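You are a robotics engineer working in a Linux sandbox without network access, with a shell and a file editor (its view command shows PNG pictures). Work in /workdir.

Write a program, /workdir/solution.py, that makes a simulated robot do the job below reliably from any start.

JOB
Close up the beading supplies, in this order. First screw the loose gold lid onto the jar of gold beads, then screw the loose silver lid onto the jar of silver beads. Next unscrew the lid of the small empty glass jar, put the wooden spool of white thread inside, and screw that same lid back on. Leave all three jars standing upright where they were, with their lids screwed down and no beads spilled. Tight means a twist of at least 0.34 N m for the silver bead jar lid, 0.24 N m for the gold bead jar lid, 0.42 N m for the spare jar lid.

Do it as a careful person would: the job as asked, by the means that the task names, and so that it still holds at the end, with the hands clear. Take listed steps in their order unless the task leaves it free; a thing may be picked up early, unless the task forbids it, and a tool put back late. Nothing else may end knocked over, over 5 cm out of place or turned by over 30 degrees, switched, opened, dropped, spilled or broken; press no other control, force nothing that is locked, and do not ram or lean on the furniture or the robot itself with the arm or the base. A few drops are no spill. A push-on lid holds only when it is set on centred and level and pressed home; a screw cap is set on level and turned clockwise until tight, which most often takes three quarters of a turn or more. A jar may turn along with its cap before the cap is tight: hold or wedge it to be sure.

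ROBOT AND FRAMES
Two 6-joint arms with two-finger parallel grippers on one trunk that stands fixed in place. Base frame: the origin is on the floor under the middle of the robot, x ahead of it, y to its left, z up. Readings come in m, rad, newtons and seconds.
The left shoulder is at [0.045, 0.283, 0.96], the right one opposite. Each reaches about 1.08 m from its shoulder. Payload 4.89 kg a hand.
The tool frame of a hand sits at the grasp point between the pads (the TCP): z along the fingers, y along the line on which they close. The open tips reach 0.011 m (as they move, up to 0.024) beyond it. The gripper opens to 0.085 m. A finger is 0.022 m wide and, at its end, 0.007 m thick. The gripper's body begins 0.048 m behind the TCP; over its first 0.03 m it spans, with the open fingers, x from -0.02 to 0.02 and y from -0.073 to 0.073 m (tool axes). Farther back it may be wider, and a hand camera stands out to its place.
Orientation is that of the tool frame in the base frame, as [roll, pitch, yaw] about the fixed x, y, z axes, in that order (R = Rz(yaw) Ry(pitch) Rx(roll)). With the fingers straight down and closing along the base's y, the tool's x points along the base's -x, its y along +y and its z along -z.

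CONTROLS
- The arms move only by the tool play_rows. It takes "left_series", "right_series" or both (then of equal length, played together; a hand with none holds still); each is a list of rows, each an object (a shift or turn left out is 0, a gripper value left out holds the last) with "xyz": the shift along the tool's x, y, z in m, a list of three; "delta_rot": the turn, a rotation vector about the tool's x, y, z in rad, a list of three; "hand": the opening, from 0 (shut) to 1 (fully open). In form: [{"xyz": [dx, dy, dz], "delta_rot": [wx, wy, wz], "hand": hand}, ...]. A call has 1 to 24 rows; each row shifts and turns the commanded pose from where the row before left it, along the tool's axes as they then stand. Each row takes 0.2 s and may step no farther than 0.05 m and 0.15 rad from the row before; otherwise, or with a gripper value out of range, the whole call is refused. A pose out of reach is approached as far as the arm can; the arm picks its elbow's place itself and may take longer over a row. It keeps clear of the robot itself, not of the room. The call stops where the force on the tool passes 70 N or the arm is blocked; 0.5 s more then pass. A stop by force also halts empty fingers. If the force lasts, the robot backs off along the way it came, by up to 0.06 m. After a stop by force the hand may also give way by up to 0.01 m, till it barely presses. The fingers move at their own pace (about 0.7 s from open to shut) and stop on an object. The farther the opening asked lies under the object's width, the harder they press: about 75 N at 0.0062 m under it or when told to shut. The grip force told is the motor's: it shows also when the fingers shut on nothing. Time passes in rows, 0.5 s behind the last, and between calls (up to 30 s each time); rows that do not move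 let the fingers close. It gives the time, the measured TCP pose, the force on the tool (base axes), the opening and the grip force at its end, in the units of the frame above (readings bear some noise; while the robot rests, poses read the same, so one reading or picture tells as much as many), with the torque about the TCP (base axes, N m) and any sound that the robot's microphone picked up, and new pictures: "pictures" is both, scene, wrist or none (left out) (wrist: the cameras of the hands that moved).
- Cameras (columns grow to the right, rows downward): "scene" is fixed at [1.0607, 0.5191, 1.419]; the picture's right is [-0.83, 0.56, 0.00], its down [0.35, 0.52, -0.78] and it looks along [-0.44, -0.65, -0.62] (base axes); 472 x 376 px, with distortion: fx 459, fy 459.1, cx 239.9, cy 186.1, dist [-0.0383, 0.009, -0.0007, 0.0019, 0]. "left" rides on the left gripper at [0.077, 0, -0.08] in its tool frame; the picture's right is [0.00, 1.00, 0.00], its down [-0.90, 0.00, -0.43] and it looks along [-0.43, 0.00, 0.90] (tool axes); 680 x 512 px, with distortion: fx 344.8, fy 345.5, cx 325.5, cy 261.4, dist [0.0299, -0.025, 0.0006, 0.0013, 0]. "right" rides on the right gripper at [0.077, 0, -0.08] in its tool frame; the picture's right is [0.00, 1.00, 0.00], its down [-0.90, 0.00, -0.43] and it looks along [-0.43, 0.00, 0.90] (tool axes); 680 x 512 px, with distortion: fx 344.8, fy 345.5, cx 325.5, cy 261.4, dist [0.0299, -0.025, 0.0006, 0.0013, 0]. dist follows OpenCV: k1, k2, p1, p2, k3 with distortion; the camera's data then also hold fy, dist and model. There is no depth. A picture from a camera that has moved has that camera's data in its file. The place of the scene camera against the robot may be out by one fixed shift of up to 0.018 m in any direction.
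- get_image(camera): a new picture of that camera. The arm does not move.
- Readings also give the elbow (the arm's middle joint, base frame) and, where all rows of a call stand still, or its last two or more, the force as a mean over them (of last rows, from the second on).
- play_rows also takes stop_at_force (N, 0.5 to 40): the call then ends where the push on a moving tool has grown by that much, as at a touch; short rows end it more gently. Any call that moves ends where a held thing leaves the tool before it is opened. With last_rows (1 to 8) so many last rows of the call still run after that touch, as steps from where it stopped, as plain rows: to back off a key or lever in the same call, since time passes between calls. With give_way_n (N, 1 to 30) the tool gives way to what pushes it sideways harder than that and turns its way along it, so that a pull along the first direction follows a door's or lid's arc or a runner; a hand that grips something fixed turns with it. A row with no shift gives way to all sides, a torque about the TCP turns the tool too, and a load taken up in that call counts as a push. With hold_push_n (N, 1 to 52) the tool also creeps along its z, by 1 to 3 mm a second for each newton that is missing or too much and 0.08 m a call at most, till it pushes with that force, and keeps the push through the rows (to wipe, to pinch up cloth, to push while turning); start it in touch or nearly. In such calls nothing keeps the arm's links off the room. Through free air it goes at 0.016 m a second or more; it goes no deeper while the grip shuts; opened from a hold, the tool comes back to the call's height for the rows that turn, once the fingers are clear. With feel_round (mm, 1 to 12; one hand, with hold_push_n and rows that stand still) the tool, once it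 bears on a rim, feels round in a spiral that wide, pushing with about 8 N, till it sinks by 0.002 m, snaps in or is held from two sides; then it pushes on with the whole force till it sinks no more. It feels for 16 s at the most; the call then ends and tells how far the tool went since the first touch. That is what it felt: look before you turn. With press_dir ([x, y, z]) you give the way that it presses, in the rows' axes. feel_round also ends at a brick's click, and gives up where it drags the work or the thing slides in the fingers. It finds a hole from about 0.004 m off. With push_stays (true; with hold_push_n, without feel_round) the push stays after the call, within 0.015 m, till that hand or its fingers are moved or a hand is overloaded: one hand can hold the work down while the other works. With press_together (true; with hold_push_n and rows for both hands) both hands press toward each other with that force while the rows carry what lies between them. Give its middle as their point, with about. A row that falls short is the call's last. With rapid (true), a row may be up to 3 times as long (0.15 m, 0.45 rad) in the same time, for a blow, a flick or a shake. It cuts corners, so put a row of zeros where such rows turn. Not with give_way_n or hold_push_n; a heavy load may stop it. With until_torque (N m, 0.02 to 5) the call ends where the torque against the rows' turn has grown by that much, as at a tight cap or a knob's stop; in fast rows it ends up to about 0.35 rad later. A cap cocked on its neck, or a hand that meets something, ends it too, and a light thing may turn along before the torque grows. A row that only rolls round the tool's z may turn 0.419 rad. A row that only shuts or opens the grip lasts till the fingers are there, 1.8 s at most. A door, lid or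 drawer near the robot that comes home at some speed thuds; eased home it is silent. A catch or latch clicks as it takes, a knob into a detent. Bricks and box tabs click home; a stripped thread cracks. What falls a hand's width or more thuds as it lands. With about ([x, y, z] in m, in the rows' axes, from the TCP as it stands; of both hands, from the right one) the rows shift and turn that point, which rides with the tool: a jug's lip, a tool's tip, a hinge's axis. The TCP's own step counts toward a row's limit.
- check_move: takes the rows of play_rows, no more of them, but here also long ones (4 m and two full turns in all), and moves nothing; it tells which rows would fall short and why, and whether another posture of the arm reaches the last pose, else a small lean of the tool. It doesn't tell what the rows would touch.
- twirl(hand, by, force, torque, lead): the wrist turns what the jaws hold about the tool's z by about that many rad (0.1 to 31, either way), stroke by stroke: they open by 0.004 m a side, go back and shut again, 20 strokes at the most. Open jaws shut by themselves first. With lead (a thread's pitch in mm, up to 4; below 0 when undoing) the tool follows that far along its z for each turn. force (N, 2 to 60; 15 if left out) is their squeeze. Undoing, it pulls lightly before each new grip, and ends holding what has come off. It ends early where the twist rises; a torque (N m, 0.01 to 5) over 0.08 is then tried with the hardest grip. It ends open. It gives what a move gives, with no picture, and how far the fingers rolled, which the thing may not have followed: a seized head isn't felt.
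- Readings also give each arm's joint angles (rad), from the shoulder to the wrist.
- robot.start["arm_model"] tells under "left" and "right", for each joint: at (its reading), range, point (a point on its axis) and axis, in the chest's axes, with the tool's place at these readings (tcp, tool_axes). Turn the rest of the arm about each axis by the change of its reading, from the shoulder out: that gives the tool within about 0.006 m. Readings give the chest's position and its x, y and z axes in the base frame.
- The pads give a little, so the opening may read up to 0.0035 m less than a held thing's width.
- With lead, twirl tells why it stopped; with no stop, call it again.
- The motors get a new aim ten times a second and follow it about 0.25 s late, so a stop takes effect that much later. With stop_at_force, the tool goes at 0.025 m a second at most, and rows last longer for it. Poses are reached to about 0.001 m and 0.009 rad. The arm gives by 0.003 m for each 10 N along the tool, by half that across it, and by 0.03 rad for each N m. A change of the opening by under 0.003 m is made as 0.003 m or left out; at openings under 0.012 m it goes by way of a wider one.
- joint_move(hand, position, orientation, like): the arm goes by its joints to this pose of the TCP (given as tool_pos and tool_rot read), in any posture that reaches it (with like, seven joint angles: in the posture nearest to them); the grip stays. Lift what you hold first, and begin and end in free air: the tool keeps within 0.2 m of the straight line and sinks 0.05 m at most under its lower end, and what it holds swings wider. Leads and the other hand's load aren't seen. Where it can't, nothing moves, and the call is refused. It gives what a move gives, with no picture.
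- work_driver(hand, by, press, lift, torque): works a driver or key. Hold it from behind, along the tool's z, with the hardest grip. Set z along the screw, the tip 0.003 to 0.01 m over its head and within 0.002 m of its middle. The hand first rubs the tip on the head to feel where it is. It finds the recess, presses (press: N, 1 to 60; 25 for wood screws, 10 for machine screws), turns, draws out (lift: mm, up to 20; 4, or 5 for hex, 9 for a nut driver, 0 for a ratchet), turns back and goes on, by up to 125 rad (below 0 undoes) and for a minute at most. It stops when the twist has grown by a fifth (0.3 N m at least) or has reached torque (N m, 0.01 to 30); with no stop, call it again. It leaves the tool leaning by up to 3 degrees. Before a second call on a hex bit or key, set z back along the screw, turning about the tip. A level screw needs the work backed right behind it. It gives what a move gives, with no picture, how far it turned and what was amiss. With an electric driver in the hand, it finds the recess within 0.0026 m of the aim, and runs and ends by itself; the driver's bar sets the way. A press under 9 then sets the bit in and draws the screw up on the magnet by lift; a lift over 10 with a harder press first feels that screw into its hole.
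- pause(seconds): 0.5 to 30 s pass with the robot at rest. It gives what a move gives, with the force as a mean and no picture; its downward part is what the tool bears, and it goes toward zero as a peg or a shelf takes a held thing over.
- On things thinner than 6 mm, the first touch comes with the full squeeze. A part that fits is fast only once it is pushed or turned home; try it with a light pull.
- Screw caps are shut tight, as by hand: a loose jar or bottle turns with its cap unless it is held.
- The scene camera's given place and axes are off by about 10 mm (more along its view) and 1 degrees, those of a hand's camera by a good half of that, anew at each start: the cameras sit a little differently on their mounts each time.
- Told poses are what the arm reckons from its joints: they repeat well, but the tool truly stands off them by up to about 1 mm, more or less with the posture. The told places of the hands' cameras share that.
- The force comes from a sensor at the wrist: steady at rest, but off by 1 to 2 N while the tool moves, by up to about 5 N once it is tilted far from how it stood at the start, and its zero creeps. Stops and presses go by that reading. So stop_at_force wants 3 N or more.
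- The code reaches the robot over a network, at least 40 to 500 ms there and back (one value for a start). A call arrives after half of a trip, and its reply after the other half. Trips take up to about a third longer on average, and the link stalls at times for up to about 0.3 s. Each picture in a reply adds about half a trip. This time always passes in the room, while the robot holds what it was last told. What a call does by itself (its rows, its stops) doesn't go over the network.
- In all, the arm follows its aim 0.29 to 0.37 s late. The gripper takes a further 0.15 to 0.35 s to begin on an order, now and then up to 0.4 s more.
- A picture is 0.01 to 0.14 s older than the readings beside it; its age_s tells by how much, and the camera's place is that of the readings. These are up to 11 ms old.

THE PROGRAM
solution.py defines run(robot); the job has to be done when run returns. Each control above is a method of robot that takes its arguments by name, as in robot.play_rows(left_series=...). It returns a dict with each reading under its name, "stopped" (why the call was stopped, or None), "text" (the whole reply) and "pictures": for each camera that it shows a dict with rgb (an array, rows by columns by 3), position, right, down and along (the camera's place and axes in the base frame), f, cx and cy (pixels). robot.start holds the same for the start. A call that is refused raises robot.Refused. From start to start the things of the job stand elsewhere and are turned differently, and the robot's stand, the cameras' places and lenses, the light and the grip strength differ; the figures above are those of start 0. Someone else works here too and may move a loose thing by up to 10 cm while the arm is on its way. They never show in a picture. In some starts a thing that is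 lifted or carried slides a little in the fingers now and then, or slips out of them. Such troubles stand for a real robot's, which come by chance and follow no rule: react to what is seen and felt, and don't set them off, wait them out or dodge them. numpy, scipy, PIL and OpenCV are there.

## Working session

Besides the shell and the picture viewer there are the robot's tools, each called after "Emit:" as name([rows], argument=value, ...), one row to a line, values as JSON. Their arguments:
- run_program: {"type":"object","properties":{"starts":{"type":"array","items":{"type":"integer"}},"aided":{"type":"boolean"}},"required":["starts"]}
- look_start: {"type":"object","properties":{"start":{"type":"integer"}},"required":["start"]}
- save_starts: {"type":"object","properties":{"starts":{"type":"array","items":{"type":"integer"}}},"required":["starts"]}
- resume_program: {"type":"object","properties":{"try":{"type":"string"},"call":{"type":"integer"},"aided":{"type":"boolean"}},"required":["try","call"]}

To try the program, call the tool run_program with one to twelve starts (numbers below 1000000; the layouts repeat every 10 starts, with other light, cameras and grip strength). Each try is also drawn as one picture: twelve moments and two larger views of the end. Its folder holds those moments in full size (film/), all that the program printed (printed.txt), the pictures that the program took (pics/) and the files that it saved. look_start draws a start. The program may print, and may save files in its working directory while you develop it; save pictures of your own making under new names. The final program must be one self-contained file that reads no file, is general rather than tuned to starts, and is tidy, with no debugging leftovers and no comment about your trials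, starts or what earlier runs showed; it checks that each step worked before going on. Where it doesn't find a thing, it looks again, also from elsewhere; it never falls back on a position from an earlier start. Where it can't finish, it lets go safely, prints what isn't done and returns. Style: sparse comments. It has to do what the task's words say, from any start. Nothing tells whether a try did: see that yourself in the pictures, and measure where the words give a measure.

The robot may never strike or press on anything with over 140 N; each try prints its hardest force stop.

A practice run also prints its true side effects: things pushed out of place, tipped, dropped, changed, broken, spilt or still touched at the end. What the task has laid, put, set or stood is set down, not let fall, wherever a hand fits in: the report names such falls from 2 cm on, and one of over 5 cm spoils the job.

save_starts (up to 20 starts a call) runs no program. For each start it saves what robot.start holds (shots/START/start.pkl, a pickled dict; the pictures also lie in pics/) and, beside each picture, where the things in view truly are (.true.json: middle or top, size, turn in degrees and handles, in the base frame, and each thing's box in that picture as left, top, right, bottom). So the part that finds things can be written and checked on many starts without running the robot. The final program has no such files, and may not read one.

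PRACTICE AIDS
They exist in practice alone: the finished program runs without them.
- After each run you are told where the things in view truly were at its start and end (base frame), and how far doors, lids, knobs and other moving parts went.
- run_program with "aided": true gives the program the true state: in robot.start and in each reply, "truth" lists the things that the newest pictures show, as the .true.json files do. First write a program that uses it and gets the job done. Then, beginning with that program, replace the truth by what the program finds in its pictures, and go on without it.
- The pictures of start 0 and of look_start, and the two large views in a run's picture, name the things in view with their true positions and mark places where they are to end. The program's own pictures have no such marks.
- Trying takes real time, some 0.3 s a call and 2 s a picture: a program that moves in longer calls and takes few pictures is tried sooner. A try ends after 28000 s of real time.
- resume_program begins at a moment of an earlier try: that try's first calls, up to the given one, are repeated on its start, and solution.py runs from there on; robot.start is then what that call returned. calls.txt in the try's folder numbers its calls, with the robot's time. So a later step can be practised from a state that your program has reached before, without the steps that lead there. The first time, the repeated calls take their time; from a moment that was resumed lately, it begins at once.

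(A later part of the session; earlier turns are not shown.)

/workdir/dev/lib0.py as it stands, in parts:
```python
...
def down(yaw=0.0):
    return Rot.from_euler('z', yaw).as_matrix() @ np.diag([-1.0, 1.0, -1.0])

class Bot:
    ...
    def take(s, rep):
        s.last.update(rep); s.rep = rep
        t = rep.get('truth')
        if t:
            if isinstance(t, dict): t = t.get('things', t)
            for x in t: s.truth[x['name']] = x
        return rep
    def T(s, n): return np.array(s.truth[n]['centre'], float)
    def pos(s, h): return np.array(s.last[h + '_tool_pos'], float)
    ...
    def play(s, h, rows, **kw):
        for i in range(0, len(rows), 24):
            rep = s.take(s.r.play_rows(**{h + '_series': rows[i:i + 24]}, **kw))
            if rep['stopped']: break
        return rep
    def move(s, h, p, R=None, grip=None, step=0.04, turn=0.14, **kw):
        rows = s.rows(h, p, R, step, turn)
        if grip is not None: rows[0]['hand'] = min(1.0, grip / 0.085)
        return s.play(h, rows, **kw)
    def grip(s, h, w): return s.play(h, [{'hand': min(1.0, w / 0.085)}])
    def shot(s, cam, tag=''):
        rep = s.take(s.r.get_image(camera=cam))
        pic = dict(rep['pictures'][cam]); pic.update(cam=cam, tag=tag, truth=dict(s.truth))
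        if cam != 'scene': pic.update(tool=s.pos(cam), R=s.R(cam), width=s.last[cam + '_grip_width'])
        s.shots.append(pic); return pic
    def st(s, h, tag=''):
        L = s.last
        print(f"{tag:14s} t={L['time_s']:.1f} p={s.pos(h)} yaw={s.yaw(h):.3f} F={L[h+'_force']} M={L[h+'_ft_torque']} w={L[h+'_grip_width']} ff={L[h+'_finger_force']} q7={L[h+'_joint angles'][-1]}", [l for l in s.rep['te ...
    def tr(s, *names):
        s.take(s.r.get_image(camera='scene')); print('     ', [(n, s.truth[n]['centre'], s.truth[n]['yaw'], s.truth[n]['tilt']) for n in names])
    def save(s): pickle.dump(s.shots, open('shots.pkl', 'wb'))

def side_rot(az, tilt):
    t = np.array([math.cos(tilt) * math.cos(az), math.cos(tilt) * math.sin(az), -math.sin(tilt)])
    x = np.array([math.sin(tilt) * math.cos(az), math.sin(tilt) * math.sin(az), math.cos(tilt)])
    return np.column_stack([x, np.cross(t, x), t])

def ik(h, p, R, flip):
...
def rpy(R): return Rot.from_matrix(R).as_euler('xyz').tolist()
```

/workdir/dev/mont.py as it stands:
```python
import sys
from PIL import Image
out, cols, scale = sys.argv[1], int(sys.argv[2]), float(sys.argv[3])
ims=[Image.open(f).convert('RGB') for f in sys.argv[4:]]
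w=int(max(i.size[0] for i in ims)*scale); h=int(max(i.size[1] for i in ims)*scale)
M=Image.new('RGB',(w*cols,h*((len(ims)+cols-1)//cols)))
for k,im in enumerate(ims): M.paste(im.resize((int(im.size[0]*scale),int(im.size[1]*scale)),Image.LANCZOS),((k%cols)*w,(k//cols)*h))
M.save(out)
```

```bash
cd /workdir; cat runs/005_start0/printed.txt | cut -c1-900; ls runs/005_start0/pics | grep png
```

```text
jm             t=5.6 p=[0.66   0.1503 1.0499] yaw=2.437 F=[-1.1, 2.4, 1.0] M=[0.04, 0.0, -0.16] w=0.0851 ff=0.1 q7=-0.232 []
[-0.035   0.2281  0.      1.7846  0.0976 -0.8658 -0.2283] [-0.037, 0.229, 0.0, 1.784, 0.096, -0.86, -0.232]
               t=8.1 p=[ 0.6439 -0.1059  0.9297] yaw=2.446 F=[-1.1, 3.6, 1.2] M=[0.02, 0.03, -0.31] w=0.0851 ff=0.0 q7=-0.051 []
               t=9.5 p=[ 0.6427 -0.1049  0.8103] yaw=2.444 F=[-2.2, 2.1, 0.6] M=[0.03, -0.07, -0.03] w=0.0851 ff=0.0 q7=-0.051 []
               t=11.3 p=[ 0.7022 -0.1553  0.7893] yaw=2.435 F=[-1.8, 3.5, 0.8] M=[-0.04, -0.03, -0.21] w=0.0851 ff=0.0 q7=-0.047 []
hold           t=13.6 p=[ 0.7021 -0.1551  0.7892] yaw=2.435 F=[-1.6, 3.5, 0.8] M=[-0.04, -0.02, -0.22] w=0.0531 ff=44.6 q7=-0.047 []
      [('gold bead jar lid', [0.75, -0.082, 0.757], -90.0, 0), ('gold bead jar', [0.706, -0.158, 0.791], 86.0, 0)]
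               t=16.2 p=[ 0.7059 -0.1577  0.979 ] yaw=0.875 F=[-0.1, -0.5, 0.3] M=[0.1, -0.05, 0.02] w=0.0505 ff=0.1 q7=-0.682 []
   check: {'stopped': None, 'every row is in reach': ''}
               t=18.2 p=[ 0.7058 -0.1581  0.9804] yaw=1.644 F=[-0.4, 0.0, 0.6] M=[0.02, -0.06, 0.0] w=0.0505 ff=0.1 q7=-1.452 []
   check: {'stopped': None, 'every row is in reach': ''}
               t=20.4 p=[ 0.706  -0.1579  0.8605] yaw=1.641 F=[0.2, 0.1, 0.8] M=[-0.01, 0.0, 0.04] w=0.0505 ff=0.0 q7=-1.449 []
   check: {'stopped': None, 'right hand would fall short': 'row 23, 24 (row 23: joint 6 at its end (1 is at the shoulder); short by 0.001 m and 0.087 rad; another posture of the arm reaches the last pose)'}
   check: {'stopped': None, 'right hand would fall short': 'row 9, 10, 11, 12 (row 9: joint 6 at its end (1 is at the shoulder); short by 0.001 m and 0.192 rad; another posture of the arm reaches the last pose)'}
   check: {'stopped': None, 'right hand would fall short': 'row 24 (row 24: joint 6 at its end (1 is at the shoulder); short by 0.001 m and 0.087 rad; no clear posture reaches the last pose from here; it does with the tool turned by [0.262, 0.052, 0.0] rad about the base axes)'}
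   check: {'stopped': None, 'right hand would fall short': 'row 10, 11, 12, 13 (row 10: joint 6 at its end (1 is at the shoulder); short by 0.001 m and 0.192 rad; another posture of the arm reaches the last pose)'}
err [ 0.1  0.  -0.3] [0.0026 0.002  0.001 ]
err [ 0.1  0.  -0.1] [-0.0056 -0.005   0.001 ]
err [ 0.   0.1 -0.1] [0.0016 0.002  0.001 ]
err [ 0.   0.1 -0.1] [0.0016 0.002  0.001 ]
err [ 0.  -0.3  1. ] [0.0016 0.002  0.001 ]
err [ 0.1 -0.2 -0.4] [-0.0056 -0.005   0.001 ]
err [-0.6  0.2 -0.5] [0.0016 0.002  0.001 ]
err [ 0.2 -0.2  0.8] [0.0016 0.     0.001 ]
err [ 0.   1.  -0.4] [ 0.0016 -0.     -0.008 ]
err [ 0.3 -0.4 -0.6] [0.0016 0.     0.001 ]
000_left.png
000_right.png
000_scene.png
004_scene.png
005_left.png
007_left.png
009_left.png
012_left.png
014_left.png
015_scene.png
020_right.png
023_right.png
024_left.png
025_scene.png
```

```bash
cd /workdir; P=runs/005_start0/pics; python3 dev/mont.py m.png 3 0.85 $P/009_left.png $P/020_right.png $P/024_left.png; python3 dev/mont.py m2.png 2 1.8 $P/015_scene.png $P/025_scene.png; python3 -c "
from PIL import Image
a=Image.open('m.png');b=Image.open('m2.png');M=Image.new('RGB',(max(a.size[0],b.size[0]),a.size[1]+b.size[1]));M.paste(a,(0,0));M.paste(b.point(lambda v:255*(v/255)**0.6),(0,a.size[1]));M.save('m.png')"
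```

```text
(no output)
```

View /workdir/m.png

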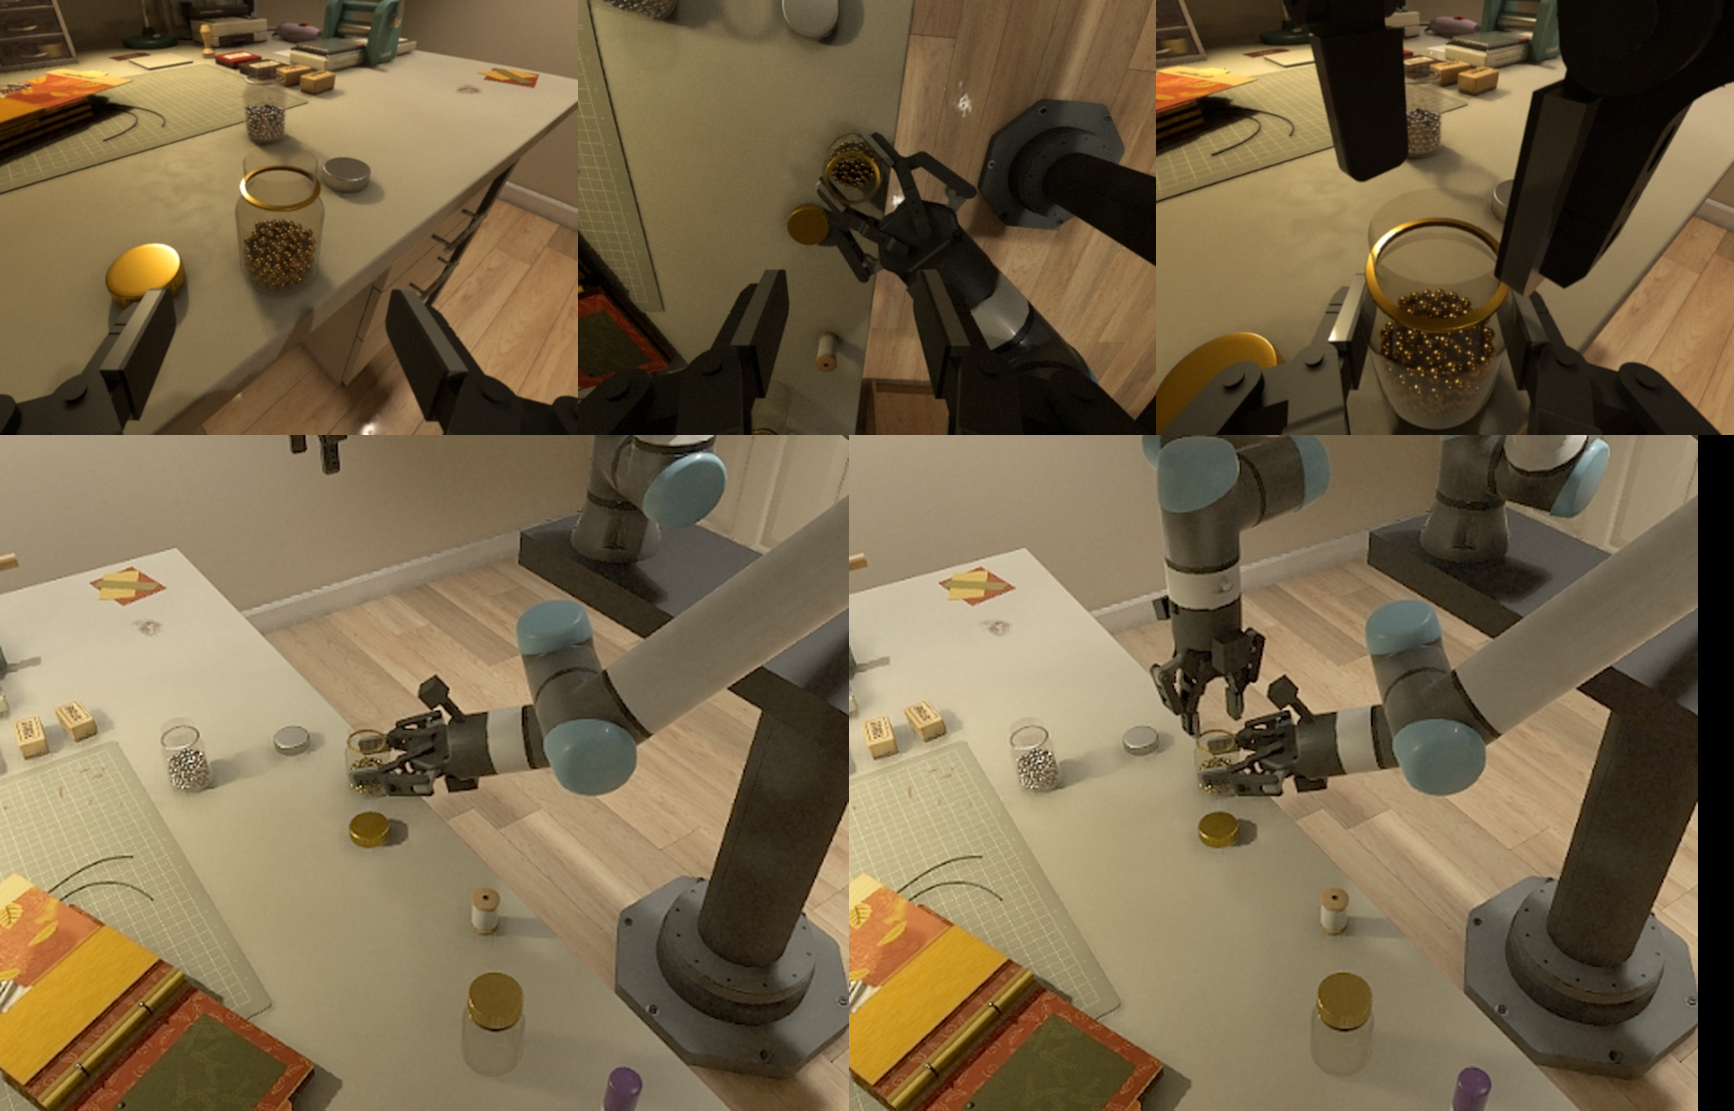

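```bash
cd /workdir/dev; cat >> lib0.py <<'E'
def jm(b, h, p, R, flip):
    q = ik(h, p, R, flip)
    b.take(b.r.joint_move(hand=h, position=list(map(float, p)), orientation=rpy(R), like=q))
def hold(b, h, jar, az):
    R = side_rot(az, 0.26); t = R[:, 2]; P = np.array([jar[0], jar[1], 0.790]) - 0.008 * t
    b.move(h, P - 0.03 * t + [0, 0, 0.13], R); b.move(h, P - 0.03 * t, R); b.move(h, P, R, step=0.02)
    b.grip(h, 0.0); b.st(h, 'hold')
E
cat > e5.py <<'E'
def screw(b, h, jar, y0, N, top):
    for k in range(6):
        b.play(h, [{'delta_rot': [0, 0, 0.1]}] * 15, hold_push_n=6, until_torque=0.15); b.st(h, f'stroke{k}')
        done = b.rep['stopped']
        b.grip(h, 0.054); b.move(h, [*b.pos(h)[:2], b.pos(h)[2]], down(y0 + 0.75)); b.grip(h, 0); b.st(h, 'regrip'); b.tr(*N)
        if done: break
    for k in range(24):
        b.play(h, [{'delta_rot': [0, 0, 0.025]}] * 2 + [{}] * 2); b.st(h, f'tight{k}')
        if abs(b.last[h + '_ft_torque'][2]) > top: break
    b.tr(*N); b.grip(h, 0.06); b.st(h, 'open'); b.tr(*N)
def run(robot):
    b = Bot(robot); h = 'right'
    N = ('gold bead jar lid', 'gold bead jar')
    lid = b.T(N[0]); jar = b.T(N[1]); az = -0.7; y0 = az + math.pi
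    b.move(h, [lid[0], lid[1], 0.90], down(0), grip=0.065)
    b.move(h, [lid[0], lid[1], 0.7745], down(0))
    b.grip(h, 0.040); b.st(h, 'grip')
    b.move(h, [lid[0], lid[1], 0.90], down(0))
    b.move(h, [jar[0], jar[1] - 0.05, 0.98], down(y0 - math.pi + 0.75))
    y0 -= math.pi
    y0 = az + math.pi
    jm(b, 'left', [0.66, 0.15, 1.05], side_rot(az, 0.26), True)
    hold(b, 'left', jar, az)
    b.tr(*N); jar = b.T(N[1])
    y0 = az
    for off in ([0.002, 0], [-0.002, 0.002], [0.0, -0.001]):
        q = jar[:2] + off
        b.move(h, [*q, 0.87], down(y0 + 0.75)); b.move(h, [*q, 0.864], down(y0 + 0.75))
        b.move(h, [*q, 0.84], stop_at_force=4, step=0.003); b.st(h, 'touch')
        b.play(h, [{}] * 6, hold_push_n=8); b.st(h, 'press')
        b.play(h, [{}] * 6, hold_push_n=10, feel_round=4); b.st(h, 'feel'); b.tr(*N)
        if off[0]: b.move(h, b.pos(h) + [0, 0, 0.025], step=0.005); b.st(h, 'up')
    b.shot('scene')
    screw(b, h, jar, y0, N, 1.6)
    b.move(h, b.pos(h) + [0, 0, 0.14]); b.move(h, [0.6, -0.35, 1.05], down(0))
    b.grip('left', 0.085); b.move('left', b.pos('left') + [-0.02, 0.02, 0.15]); b.move('left', [0.66, 0.2, 1.05])
    jm(b, 'left', [0.66, 0.3, 1.05], down(0), False)
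    N = ('spare jar lid', 'spare jar'); jar = b.T(N[1]); az = 0.75; y0 = az; h = 'left'
    b.move(h, [0.7, 0.4, 1.05], down(0))
    jm(b, 'right', [0.66, -0.1, 1.05], side_rot(az, 0.26), True)
    hold(b, 'right', jar, az)
    b.tr(*N); jar = b.T(N[1])
    b.move(h, [*jar[:2], 0.98], down(y0 - 0.75), grip=0.056); b.move(h, [*jar[:2], 0.845]); b.grip(h, 0); b.st(h, 'grip')
    for k in range(10):
        b.play(h, [{'delta_rot': [0, 0, -0.025]}] * 2 + [{}] * 2); b.st(h, f'undo{k}')
    for k in range(5):
        b.grip(h, 0.054); b.move(h, b.pos(h), down(y0 - 0.75)); b.grip(h, 0.04)
        b.play(h, [{'delta_rot': [0, 0, -0.1], 'xyz': [0, 0, -0.00006]}] * 15); b.st(h, f'stroke{k}'); b.tr(*N)
        z = b.pos(h)
        b.move(h, z + [0, 0, 0.015], stop_at_force=4, step=0.002); b.st(h, 'pull')
        if not b.rep['stopped']: break
        b.move(h, z)
    b.move(h, [*jar[:2], 0.92]); b.move(h, [0.70, 0.28, 0.92], down(0)); b.move(h, [0.70, 0.28, 0.785]); b.move(h, [0.70, 0.28, 0.76], stop_at_force=4, step=0.003); b.st(h, 'laid')
    b.grip(h, 0.06); b.move(h, [0.70, 0.28, 0.95])
    b.grip('right', 0.085); b.move('right', b.pos('right') + [-0.02, -0.02, 0.15]); b.move('right', [0.66, -0.2, 1.05])
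    b.tr(*N); jar = b.T(N[1]); sp = b.T('thread spool')
    b.move(h, [*jar[:2], 0.90], down(0)); b.shot(h)
    b.move(h, [sp[0], sp[1], 0.90], down(0), grip=0.045)
    b.move(h, [sp[0], sp[1], 0.8115], down(0))
    b.grip(h, 0.024); b.st(h, 'spool')
    b.move(h, [sp[0], sp[1], 0.92], down(0)); b.move(h, [*jar[:2], 0.92], down(0)); b.shot(h)
    b.move(h, [*jar[:2], 0.865], step=0.01);  b.move(h, [*jar[:2], 0.84], stop_at_force=3, step=0.003); b.st(h, 'in'); b.tr('thread spool'); b.shot(h)
    b.move(h, b.pos(h) + [0, 0, 0.001])
    b.grip(h, 0.034); b.st(h, 'let go'); b.shot(h); b.move(h, [*jar[:2], 0.92]); b.shot(h); b.tr('thread spool', 'spare jar')
    b.save()
E
cat lib0.py e5.py > ../solution.py
```

```text
(no output)
```

Emit:
run_program(starts=[0], aided=true)

```text
start 0: the program ran to its end; ended at 246 s after 144 calls; force stops 0; side effects: none; picture: runs/006_start0/film.png
truly, at the start (base frame, m): gold bead jar middle [0.706, -0.158, 0.791], turned 86.0 degrees; silver bead jar middle [0.887, -0.289, 0.791], turned -68.0 degrees; spare jar middle [0.8, 0.218, 0.791], turned -90.0 degrees; thread spool middle [0.72, 0.099, 0.771], turned 18.0 degrees; spare jar lid middle [0.8, 0.218, 0.829], turned -90.0 degrees; glue stick middle [0.77, 0.338, 0.798], turned -90.0 degrees; silver bead jar lid middle [0.75, -0.282, 0.757], turned -90.0 degrees; gold bead jar lid middle [0.75, -0.082, 0.757], turned -90.0 degrees
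truly, at the end (base frame, m): gold bead jar middle [0.702, -0.156, 0.791], turned 64.0 degrees; silver bead jar middle [0.887, -0.289, 0.791], turned -68.0 degrees; spare jar middle [0.735, 0.218, 0.791], turned -89.0 degrees; thread spool middle [0.799, 0.191, 0.764], turned -8.0 degrees; glue stick middle [0.77, 0.338, 0.798], turned -90.0 degrees; spare jar lid middle [0.7, 0.281, 0.757], turned 111.0 degrees; gold bead jar lid middle [0.702, -0.156, 0.829], turned -19.0 degrees; chipboard card middle [0.995, 0.345, 0.75], turned -87.0 degrees; album tie middle [1.043, 0.231, 0.752]; journal card middle [1.035, 0.129, 0.766], turned 114.0 degrees; red album page middle [1.044, 0.113, 0.766], turned to 180.5 degrees (shut 0.0, open 180.0); album cover middle [1.042, 0.113, 0.756], turned to 180.5 degrees (shut 0.0, open 180.0); album tie middle [1.062, 0.223, 0.752]; silver bead jar lid middle [0.75, -0.282, 0.757], turned -90.0 degrees; chipboard card middle [1.09, 0.35, 0.75], turned -94.0 degrees; chipboard tag middle [0.985, 0.48, 0.75], turned -2.0 degrees
truly, parts that move: red album page turns from 0 (shut) to 180 (open) degrees: 180.5 at the start, 180.5 to 180.5 on the way, 180.5 at the end; album cover turns from 0 (shut) to 180 (open) degrees: 180.5 at the start, 180.5 to 180.5 on the way, 180.5 at the end; striped album page turns from 0 (shut) to 180 (open) degrees: -0 at the start, -0 to -0 on the way, -0 at the end; olive album page turns from 0 (shut) to 180 (open) degrees: -0 at the start, -0 to -0 on the way, -0 at the end; brown album page turns from 0 (shut) to 180 (open) degrees: -0 at the start, -0 to -0 on the way, -0 at the end
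  t=177.8 p=[0.8013 0.2174 0.8449] yaw=0.498 F=[-0.4, 0.3, 1.0] M=[0.0, -0.08, -0.04] w=0.0455 ff=73.7 q7=0.588 []
stroke0        t=186.3 p=[0.8011 0.2179 0.8463] yaw=1.500 F=[-3.5, 1.6, 1.2] M=[0.09, 0.09, -0.05] w=0.0455 ff=43.3 q7=1.592 []
      [('spare jar lid', [0.801, 0.217, 0.83], 24.0, 0), ('spare jar', [0.801, 0.217, 0.792], -91.0, 0)]
pull           t=187.7 p=[0.8011 0.2178 0.8469] yaw=1.501 F=[-0.6, 0.9, -0.6] M=[-0.05, 0.01, 0.01] w=0.0455 ff=43.8 q7=1.592 ["stopped in row 4 (left hand): the force on the tool changed by as much as was asked; the commanded pose now lies on the row's line, as far along as the tool got"]
stroke1        t=198.0 p=[0.8012 0.2169 0.848 ] yaw=1.501 F=[-1.5, -0.4, 0.0] M=[0.04, -0.12, -0.04] w=0.0449 ff=40.7 q7=1.593 []
      [('spare jar lid', [0.801, 0.217, 0.832], 111.0, 0), ('spare jar', [0.801, 0.217, 0.792], -91.0, 0)]
pull           t=199.5 p=[0.8014 0.2174 0.8497] yaw=1.501 F=[0.3, 0.6, 0.4] M=[-0.02, -0.02, -0.02] w=0.0449 ff=40.3 q7=1.593 ["stopped in row 4 (left hand): the force on the tool changed by as much as was asked; the commanded pose now lies on the row's line, as far along as the tool got"]
stroke2        t=210.2 p=[0.8012 0.2168 0.8494] yaw=1.500 F=[-0.6, 0.3, 2.0] M=[-0.03, -0.11, -0.01] w=0.0452 ff=44.2 q7=1.59 []
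      [('spare jar lid', [0.801, 0.218, 0.834], -163.0, 0), ('spare jar', [0.801, 0.218, 0.794], -91.0, 0)]
pull           t=212.7 p=[0.8014 0.2168 0.8648] yaw=1.498 F=[0.1, 0.4, -0.1] M=[-0.07, 0.02, -0.01] w=0.0452 ff=43.4 q7=1.588 []
laid           t=219.9 p=[0.7005 0.2801 0.7751] yaw=0.004 F=[-1.2, 1.6, 0.4] M=[-0.14, -0.11, -0.03] w=0.0452 ff=43.6 q7=0.012 ["stopped in row 6 (left hand): the force on the tool changed by as much as was asked (hand on the other arm); the commanded pose now lies on the row's line, as far along as the tool got"]
      [('spare jar lid', [0.7, 0.281, 0.757], 111.0, 0), ('spare jar', [0.801, 0.217, 0.791], -91.0, 0)]
spool          t=235.0 p=[0.7192 0.0992 0.8117] yaw=0.002 F=[0.6, 0.0, 0.4] M=[-0.02, 0.09, 0.0] w=0.0281 ff=26.8 q7=0.272 []
in             t=242.3 p=[0.8018 0.2173 0.8396] yaw=-0.007 F=[-0.8, 0.3, 0.7] M=[-0.05, -0.11, 0.0] w=0.0281 ff=27.0 q7=0.084 []
      [('thread spool', [0.803, 0.218, 0.799], 18.0, 0)]
let go         t=244.7 p=[0.8016 0.2173 0.8405] yaw=-0.007 F=[-1.1, 0.0, 0.7] M=[-0.02, -0.16, 0.0] w=0.0343 ff=0.1 q7=0.084 []
      [('thread spool', [0.799, 0.191, 0.764], -8.0, 90), ('spare jar', [0.735, 0.218, 0.791], -89.0, 0)]
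```

```bash
cd /workdir; cat runs/006_start0/printed.txt | sed -e "s/gold bead //g; s/stopped in row \([0-9]*\) ([a-z ]*): /S\1 /; s/; the commanded pose.*//; s/ff=.*q7=[-0-9.]*//; s/t=[0-9.]* p=/p=/; s/  */ /g" | cut -c1-260 | head -75
```

```text
grip p=[ 0.75 -0.082 0.7745] yaw=-0.001 F=[0.1, 0.3, 0.5] M=[-0.02, 0.0, 0.01] w=0.0455 []
hold p=[ 0.7003 -0.1533 0.793 ] yaw=2.435 F=[-2.2, 3.1, 3.1] M=[-0.02, -0.02, -0.17] w=0.0531 []
 [('jar lid', [0.706, -0.208, 0.962], -87.0, 1), ('jar', [0.706, -0.158, 0.791], 86.0, 0)]
touch p=[ 0.7082 -0.1577 0.8573] yaw=0.051 F=[0.2, -0.1, 1.7] M=[0.03, 0.01, 0.05] w=0.0455 ["S5 the force on the tool changed by as much as was asked
press p=[ 0.7084 -0.1576 0.8571] yaw=0.051 F=[-0.9, -0.6, 8.9] M=[0.01, 0.22, 0.06] w=0.0455 []
feel p=[ 0.7065 -0.1579 0.849 ] yaw=0.051 F=[0.2, -0.2, 1.4] M=[0.04, 0.03, 0.01] w=0.0455 ['the right tool went since the first touch: [-0.0019, -0.0002, -0.0082]', 'S6 it sank and bears again, or is held from two sides
 [('jar lid', [0.706, -0.158, 0.832], -87.0, 0), ('jar', [0.707, -0.158, 0.792], 86.0, 0)]
up p=[ 0.7064 -0.1577 0.874 ] yaw=0.051 F=[0.0, -0.2, -0.1] M=[0.05, -0.02, 0.01] w=0.0455 []
touch p=[ 0.7045 -0.1559 0.8579] yaw=0.051 F=[0.0, -0.3, 1.2] M=[0.08, -0.05, 0.02] w=0.0455 ["S4 the force on the tool changed by as much as was asked
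press p=[ 0.7048 -0.1559 0.8576] yaw=0.051 F=[-1.3, -0.7, 8.6] M=[0.09, -0.14, 0.02] w=0.0455 []
feel p=[ 0.7072 -0.1577 0.8489] yaw=0.051 F=[0.0, 0.0, 0.9] M=[-0.01, -0.01, 0.02] w=0.0455 ['the right tool went since the first touch: [0.0024, -0.0018, -0.0086]', 'S6 it sank and bears again, or is held from two sides
 [('jar lid', [0.707, -0.158, 0.832], -87.0, 0), ('jar', [0.707, -0.158, 0.792], 86.0, 0)]
up p=[ 0.7069 -0.1578 0.8741] yaw=0.051 F=[-0.3, -0.2, -0.2] M=[0.05, -0.04, 0.0] w=0.0455 []
touch p=[ 0.7063 -0.1586 0.8577] yaw=0.051 F=[0.1, -0.1, 1.4] M=[0.07, -0.03, 0.01] w=0.0455 ["S5 the force on the tool changed by as much as was asked
press p=[ 0.7069 -0.1587 0.8505] yaw=0.051 F=[1.0, 1.5, 0.3] M=[0.06, 0.02, 0.03] w=0.0455 []
feel p=[ 0.7055 -0.1571 0.8492] yaw=0.042 F=[3.1, -1.9, 8.1] M=[0.08, -0.12, 0.01] w=0.0455 ['the right tool went since the first touch: [-0.001, 0.0012, 0.0001]']
 [('jar lid', [0.706, -0.157, 0.832], -88.0, 1), ('jar', [0.706, -0.157, 0.792], 87.0, 1)]
stroke0 p=[ 0.7053 -0.1576 0.8482] yaw=-1.454 F=[2.9, -2.0, 5.4] M=[0.05, -0.26, 0.06] w=0.0455 []
regrip p=[ 0.7028 -0.1569 0.8452] yaw=0.047 F=[-1.8, -2.6, 0.9] M=[-0.09, 0.01, 0.02] w=0.0452 []
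 [('jar lid', [0.706, -0.157, 0.831], -173.0, 0), ('jar', [0.707, -0.157, 0.792], 87.0, 0)]
stroke1 p=[ 0.7047 -0.1546 0.8445] yaw=-1.449 F=[4.0, 3.2, 4.1] M=[0.34, -0.29, 0.09] w=0.0452 []
regrip p=[ 0.7029 -0.1569 0.8411] yaw=0.042 F=[-1.3, -2.5, 1.1] M=[-0.02, 0.02, -0.01] w=0.0449 []
 [('jar lid', [0.706, -0.157, 0.83], 101.0, 0), ('jar', [0.707, -0.157, 0.792], 87.0, 0)]
stroke2 p=[ 0.7047 -0.1542 0.8405] yaw=-1.266 F=[0.4, -0.2, 0.4] M=[0.07, -0.01, -0.12] w=0.0449 ['S15 the torque grew by the amount asked
regrip p=[ 0.7051 -0.1564 0.8412] yaw=0.053 F=[0.2, -4.0, 1.6] M=[-0.11, -0.04, 0.04] w=0.0449 []
 [('jar lid', [0.706, -0.156, 0.829], 26.0, 1), ('jar', [0.706, -0.157, 0.792], 87.0, 1)]
tight0 p=[ 0.7051 -0.1562 0.8412] yaw=0.005 F=[-0.7, -3.5, 2.3] M=[-0.03, -0.05, 0.21] w=0.0449 []
tight1 p=[ 0.705 -0.1563 0.8411] yaw=-0.042 F=[0.4, -4.3, 2.4] M=[0.0, 0.02, 0.25] w=0.0449 []
tight2 p=[ 0.705 -0.1563 0.8411] yaw=-0.088 F=[-0.4, -4.1, 2.3] M=[-0.03, -0.04, 0.29] w=0.0449 []
tight3 p=[ 0.705 -0.1563 0.8411] yaw=-0.137 F=[-0.3, -4.1, 2.5] M=[-0.05, -0.02, 0.32] w=0.0449 []
tight4 p=[ 0.705 -0.1563 0.8411] yaw=-0.185 F=[-0.4, -4.2, 2.5] M=[-0.05, -0.01, 0.38] w=0.0449 []
tight5 p=[ 0.7049 -0.1563 0.841 ] yaw=-0.238 F=[0.2, -4.8, 2.2] M=[0.04, 0.06, 0.41] w=0.0449 []
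tight6 p=[ 0.7049 -0.1563 0.841 ] yaw=-0.283 F=[-0.5, -4.5, 2.1] M=[-0.01, -0.02, 0.46] w=0.0449 []
tight7 p=[ 0.705 -0.1564 0.8409] yaw=-0.336 F=[0.3, -4.1, 2.1] M=[-0.08, -0.07, 0.45] w=0.0449 []
tight8 p=[ 0.7049 -0.1563 0.841 ] yaw=-0.377 F=[-0.9, -4.5, 2.5] M=[0.04, -0.04, 0.61] w=0.0449 []
tight9 p=[ 0.705 -0.1567 0.8408] yaw=-0.414 F=[-0.7, -5.6, 2.2] M=[-0.12, -0.09, 1.04] w=0.0449 []
tight10 p=[ 0.7051 -0.1564 0.8407] yaw=-0.456 F=[-1.6, -6.7, 2.8] M=[-0.04, -0.01, 1.38] w=0.0449 []
tight11 p=[ 0.7045 -0.1563 0.8408] yaw=-0.501 F=[-2.2, -6.0, 0.5] M=[-0.13, 0.03, 1.53] w=0.0446 []
tight12 p=[ 0.7039 -0.1557 0.8407] yaw=-0.557 F=[-3.0, -4.0, 0.7] M=[-0.03, 0.1, 1.4] w=0.0446 []
tight13 p=[ 0.703 -0.1552 0.8407] yaw=-0.613 F=[-3.6, -2.9, 0.9] M=[-0.04, 0.14, 1.19] w=0.0446 []
tight14 p=[ 0.7026 -0.1546 0.8404] yaw=-0.667 F=[-3.9, -1.5, 1.4] M=[0.1, 0.17, 0.94] w=0.0446 []
tight15 p=[ 0.7029 -0.1546 0.8404] yaw=-0.728 F=[-5.1, -0.9, 1.9] M=[0.18, 0.17, 0.65] w=0.0446 []
tight16 p=[ 0.7035 -0.1547 0.8406] yaw=-0.784 F=[-4.8, -0.9, 1.5] M=[0.14, 0.14, 0.41] w=0.0446 []
tight17 p=[ 0.7032 -0.1548 0.8406] yaw=-0.815 F=[-4.1, -2.2, 1.8] M=[0.13, 0.17, 0.94] w=0.0446 []
tight18 p=[ 0.703 -0.155 0.8406] yaw=-0.850 F=[-4.4, -2.6, 1.6] M=[0.1, 0.12, 1.41] w=0.0446 []
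tight19 p=[ 0.7027 -0.1548 0.8404] yaw=-0.893 F=[-4.1, -2.1, 1.0] M=[0.04, 0.11, 1.74] w=0.0449 []
 [('jar lid', [0.703, -0.155, 0.829], -23.0, 1), ('jar', [0.703, -0.155, 0.792], 62.0, 1)]
open p=[ 0.7041 -0.1549 0.8404] yaw=-0.945 F=[0.4, -0.4, 0.2] M=[0.07, 0.07, 0.03] w=0.0604 []
 [('jar lid', [0.702, -0.155, 0.829], -19.0, 0), ('jar', [0.702, -0.156, 0.792], 65.0, 0)]
hold p=[0.7948 0.2121 0.7921] yaw=-2.402 F=[-0.8, -1.0, 2.9] M=[-0.23, 0.2, 0.04] w=0.0521 []
 [('spare jar lid', [0.801, 0.217, 0.829], -91.0, 0), ('spare jar', [0.801, 0.217, 0.791], -91.0, 0)]
grip p=[0.8018 0.2173 0.8448] yaw=-0.005 F=[-0.6, 0.4, 0.8] M=[-0.05, -0.11, -0.01] w=0.0455 []
undo0 p=[0.8016 0.2174 0.8448] yaw=0.025 F=[-1.0, 0.8, 1.8] M=[-0.04, -0.04, -0.74] w=0.0455 []
undo1 p=[0.8016 0.2175 0.8448] yaw=0.074 F=[0.5, 1.6, 0.9] M=[-0.13, -0.04, -0.77] w=0.0455 []
undo2 p=[0.8016 0.2176 0.8448] yaw=0.126 F=[-1.6, 1.1, 1.0] M=[-0.1, -0.23, -0.75] w=0.0455 []
undo3 p=[0.8016 0.2176 0.8449] yaw=0.180 F=[-1.1, 0.3, 1.9] M=[0.01, -0.01, -0.67] w=0.0455 []
undo4 p=[0.8016 0.2178 0.8449] yaw=0.229 F=[0.7, 0.8, 0.5] M=[-0.04, -0.07, -0.57] w=0.0455 []
undo5 p=[0.8016 0.2178 0.8449] yaw=0.281 F=[0.0, -0.1, 1.2] M=[0.05, -0.04, -0.45] w=0.0455 []
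undo6 p=[0.8015 0.2177 0.8448] yaw=0.336 F=[0.4, 0.4, 1.0] M=[-0.04, 0.05, -0.37] w=0.0455 []
undo7 p=[0.8016 0.2178 0.8448] yaw=0.393 F=[-0.4, -0.2, 0.5] M=[0.06, -0.18, -0.25] w=0.0455 []
undo8 p=[0.8016 0.2178 0.8448] yaw=0.447 F=[-0.1, 0.6, 1.1] M=[-0.08, -0.01, -0.14] w=0.0455 []
undo9 p=[0.8013 0.2174 0.8449] yaw=0.498 F=[-0.4, 0.3, 1.0] M=[0.0, -0.08, -0.04] w=0.0455 []
stroke0 p=[0.8011 0.2179 0.8463] yaw=1.500 F=[-3.5, 1.6, 1.2] M=[0.09, 0.09, -0.05] w=0.0455 []
 [('spare jar lid', [0.801, 0.217, 0.83], 24.0, 0), ('spare jar', [0.801, 0.217, 0.792], -91.0, 0)]
pull p=[0.8011 0.2178 0.8469] yaw=1.501 F=[-0.6, 0.9, -0.6] M=[-0.05, 0.01, 0.01] w=0.0455 ["S4 the force on the tool changed by as much as was asked
stroke1 p=[0.8012 0.2169 0.848 ] yaw=1.501 F=[-1.5, -0.4, 0.0] M=[0.04, -0.12, -0.04] w=0.0449 []
 [('spare jar lid', [0.801, 0.217, 0.832], 111.0, 0), ('spare jar', [0.801, 0.217, 0.792], -91.0, 0)]
pull p=[0.8014 0.2174 0.8497] yaw=1.501 F=[0.3, 0.6, 0.4] M=[-0.02, -0.02, -0.02] w=0.0449 ["S4 the force on the tool changed by as much as was asked
stroke2 p=[0.8012 0.2168 0.8494] yaw=1.500 F=[-0.6, 0.3, 2.0] M=[-0.03, -0.11, -0.01] w=0.0452 []
 [('spare jar lid', [0.801, 0.218, 0.834], -163.0, 0), ('spare jar', [0.801, 0.218, 0.794], -91.0, 0)]
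pull p=[0.8014 0.2168 0.8648] yaw=1.498 F=[0.1, 0.4, -0.1] M=[-0.07, 0.02, -0.01] w=0.0452 []
laid p=[0.7005 0.2801 0.7751] yaw=0.004 F=[-1.2, 1.6, 0.4] M=[-0.14, -0.11, -0.03] w=0.0452 ["S6 the force on the tool changed by as much as was asked (hand on the other arm)
 [('spare jar lid', [0.7, 0.281, 0.757], 111.0, 0), ('spare jar', [0.801, 0.217, 0.791], -91.0, 0)]
spool p=[0.7192 0.0992 0.8117] yaw=0.002 F=[0.6, 0.0, 0.4] M=[-0.02, 0.09, 0.0] w=0.0281 []
in p=[0.8018 0.2173 0.8396] yaw=-0.007 F=[-0.8, 0.3, 0.7] M=[-0.05, -0.11, 0.0] w=0.0281 []
```

```bash
cd /workdir; P=runs/006_start0/pics; ls $P | grep png | tail -9; tail -32 runs/006_start0/calls.txt | tr '\n' ';'; python3 dev/mont.py m.png 3 0.8 $(ls $P/*.png | grep -E 'left|scene' | tail -9 | head -6)
```

```text
140_scene.png
152_scene.png
154_left.png
160_left.png
164_scene.png
165_left.png
168_left.png
170_left.png
171_scene.png
113 206.6 s play_rows;114 210.2 s play_rows;115 210.3 s get_image;116 212.7 s play_rows;117 213.8 s play_rows;118 216.7 s play_rows;119 218.2 s play_rows;120 219.9 s play_rows;121 221.2 s play_rows;122 222.9 s play_rows;123 224.4 s play_rows;124 225.9 s play_rows;125 228.8 s play_rows;126 228.9 s get_image;127 230.4 s play_rows;128 230.5 s get_image;129 232.0 s play_rows;130 233.3 s play_rows;131 235.0 s play_rows;132 236.3 s play_rows;133 237.8 s play_rows;134 237.9 s get_image;135 239.8 s play_rows;136 242.3 s play_rows;137 242.4 s get_image;138 242.5 s get_image;139 243.4 s play_rows;140 244.7 s play_rows;141 244.8 s get_image;142 245.9 s play_rows;143 246.0 s get_image;144 246.1 s get_image;
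```

View /workdir/m.png

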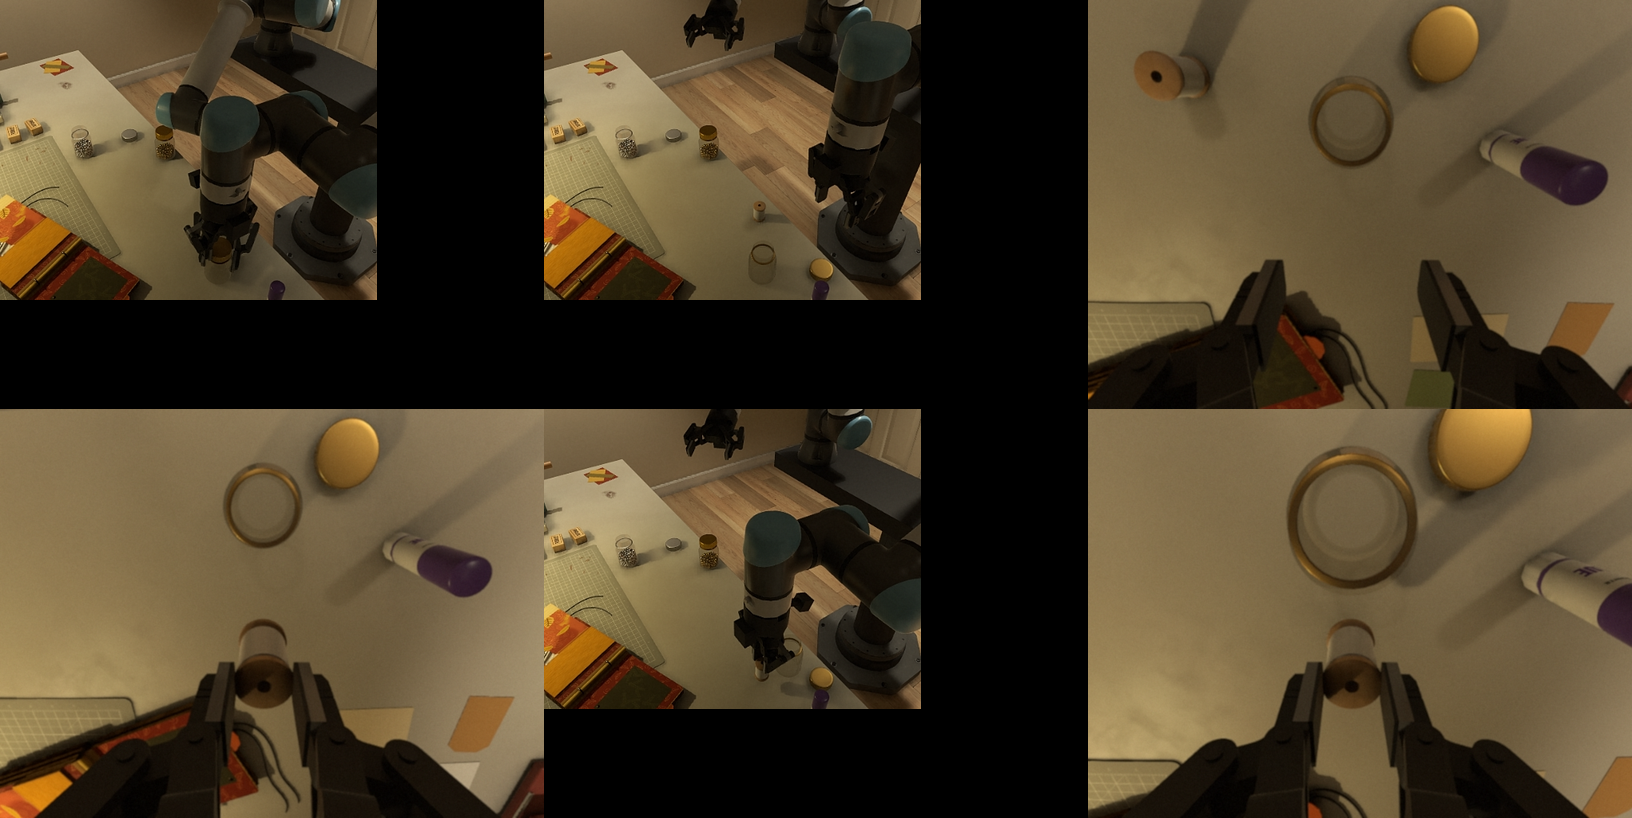

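```bash
cd /workdir/dev; cat > t.py <<'E'
exec(open('lib0.py').read())
for s in range(12):
    d=pickle.load(open(f'../shots/{s}/start.pkl','rb'))
    for h in ('left','right'):
        p=d['pictures'][h]; R=Rot.from_euler('xyz',d[h+'_tool_rot']).as_matrix()
        if h=='left' or s<3: print(s,h,R.T@(p['position']-d[h+'_tool_pos']),R.T@p['along'],R.T@p['right'],p['f'],p['fy'],p['cx'],p['cy'],p['dist'],p['model'])
E
python3 t.py; cd ..; python3 dev/mont.py m.png 4 0.7 shots/{1,3,5,7,8,9,12,16}/pics/000_left.png
```

```text
0 left [ 0.0773  0.0009 -0.0794] [-0.4296  0.0004  0.9031] [ 0.0004  1.     -0.0004] 344.8 345.5 325.5 261.4 [ 0.0299 -0.025   0.0006  0.0013  0.    ] radial
0 right [ 0.0768  0.0009 -0.0801] [-0.429  -0.0004  0.9033] [0.0004 1.     0.0007] 344.8 345.5 325.5 261.4 [ 0.0299 -0.025   0.0006  0.0013  0.    ] radial
1 left [ 0.077  -0.0007 -0.0795] [-0.4316  0.0011  0.9021] [ 0.0012  1.     -0.0006] 344.8 345.5 325.5 261.4 [ 0.0299 -0.025   0.0006  0.0013  0.    ] radial
1 right [ 0.0772 -0.0004 -0.0798] [-0.4306  0.0016  0.9026] [ 0.0017  1.     -0.001 ] 344.8 345.5 325.5 261.4 [ 0.0299 -0.025   0.0006  0.0013  0.    ] radial
2 left [ 0.0777  0.0001 -0.0797] [-0.4305  0.001   0.9026] [-0.0002  1.     -0.0013] 344.8 345.5 325.5 261.4 [ 0.0299 -0.025   0.0006  0.0013  0.    ] radial
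2 right [ 0.0772  0.0007 -0.0796] [-0.43   -0.0007  0.9028] [0.0009 1.     0.0011] 344.8 345.5 325.5 261.4 [ 0.0299 -0.025   0.0006  0.0013  0.    ] radial
3 left [ 0.0767 -0.0005 -0.0799] [-0.4296 -0.0007  0.903 ] [-0.0014  1.     -0.    ] 344.8 345.5 325.5 261.4 [ 0.0299 -0.025   0.0006  0.0013  0.    ] radial
4 left [ 0.0777 -0.0001 -0.0797] [-0.4311  0.0003  0.9023] [-0.0009  1.     -0.0008] 344.8 345.5 325.5 261.4 [ 0.0299 -0.025   0.0006  0.0013  0.    ] radial
5 left [ 0.0771 -0.0007 -0.0797] [-0.4321  0.0022  0.9019] [ 0.0004  1.     -0.0023] 344.8 345.5 325.5 261.4 [ 0.0299 -0.025   0.0006  0.0013  0.    ] radial
6 left [ 0.0766  0.0004 -0.0793] [-0.4304  0.0008  0.9026] [ 0.0013  1.     -0.0003] 344.8 345.5 325.5 261.4 [ 0.0299 -0.025   0.0006  0.0013  0.    ] radial
7 left [ 0.0779  0.0004 -0.0796] [-0.4302  0.0008  0.9027] [ 0.0003  1.     -0.0008] 344.8 345.5 325.5 261.4 [ 0.0299 -0.025   0.0006  0.0013  0.    ] radial
8 left [ 0.077  -0.0006 -0.0796] [-0.4297  0.0006  0.903 ] [ 0.0002  1.     -0.0006] 344.8 345.5 325.5 261.4 [ 0.0299 -0.025   0.0006  0.0013  0.    ] radial
9 left [ 0.0773  0.0006 -0.0797] [-0.4302 -0.0011  0.9027] [-0.0005  1.      0.0011] 344.8 345.5 325.5 261.4 [ 0.0299 -0.025   0.0006  0.0013  0.    ] radial
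10 left [ 0.076   0.0001 -0.0796] [-0.4298  0.0015  0.9029] [ 0.0014  1.     -0.0011] 344.8 345.5 325.5 261.4 [ 0.0299 -0.025   0.0006  0.0013  0.    ] radial
11 left [ 0.0768  0.0009 -0.0798] [-0.4288  0.0008  0.9034] [-0.0007  1.     -0.0011] 344.8 345.5 325.5 261.4 [ 0.0299 -0.025   0.0006  0.0013  0.    ] radial
```

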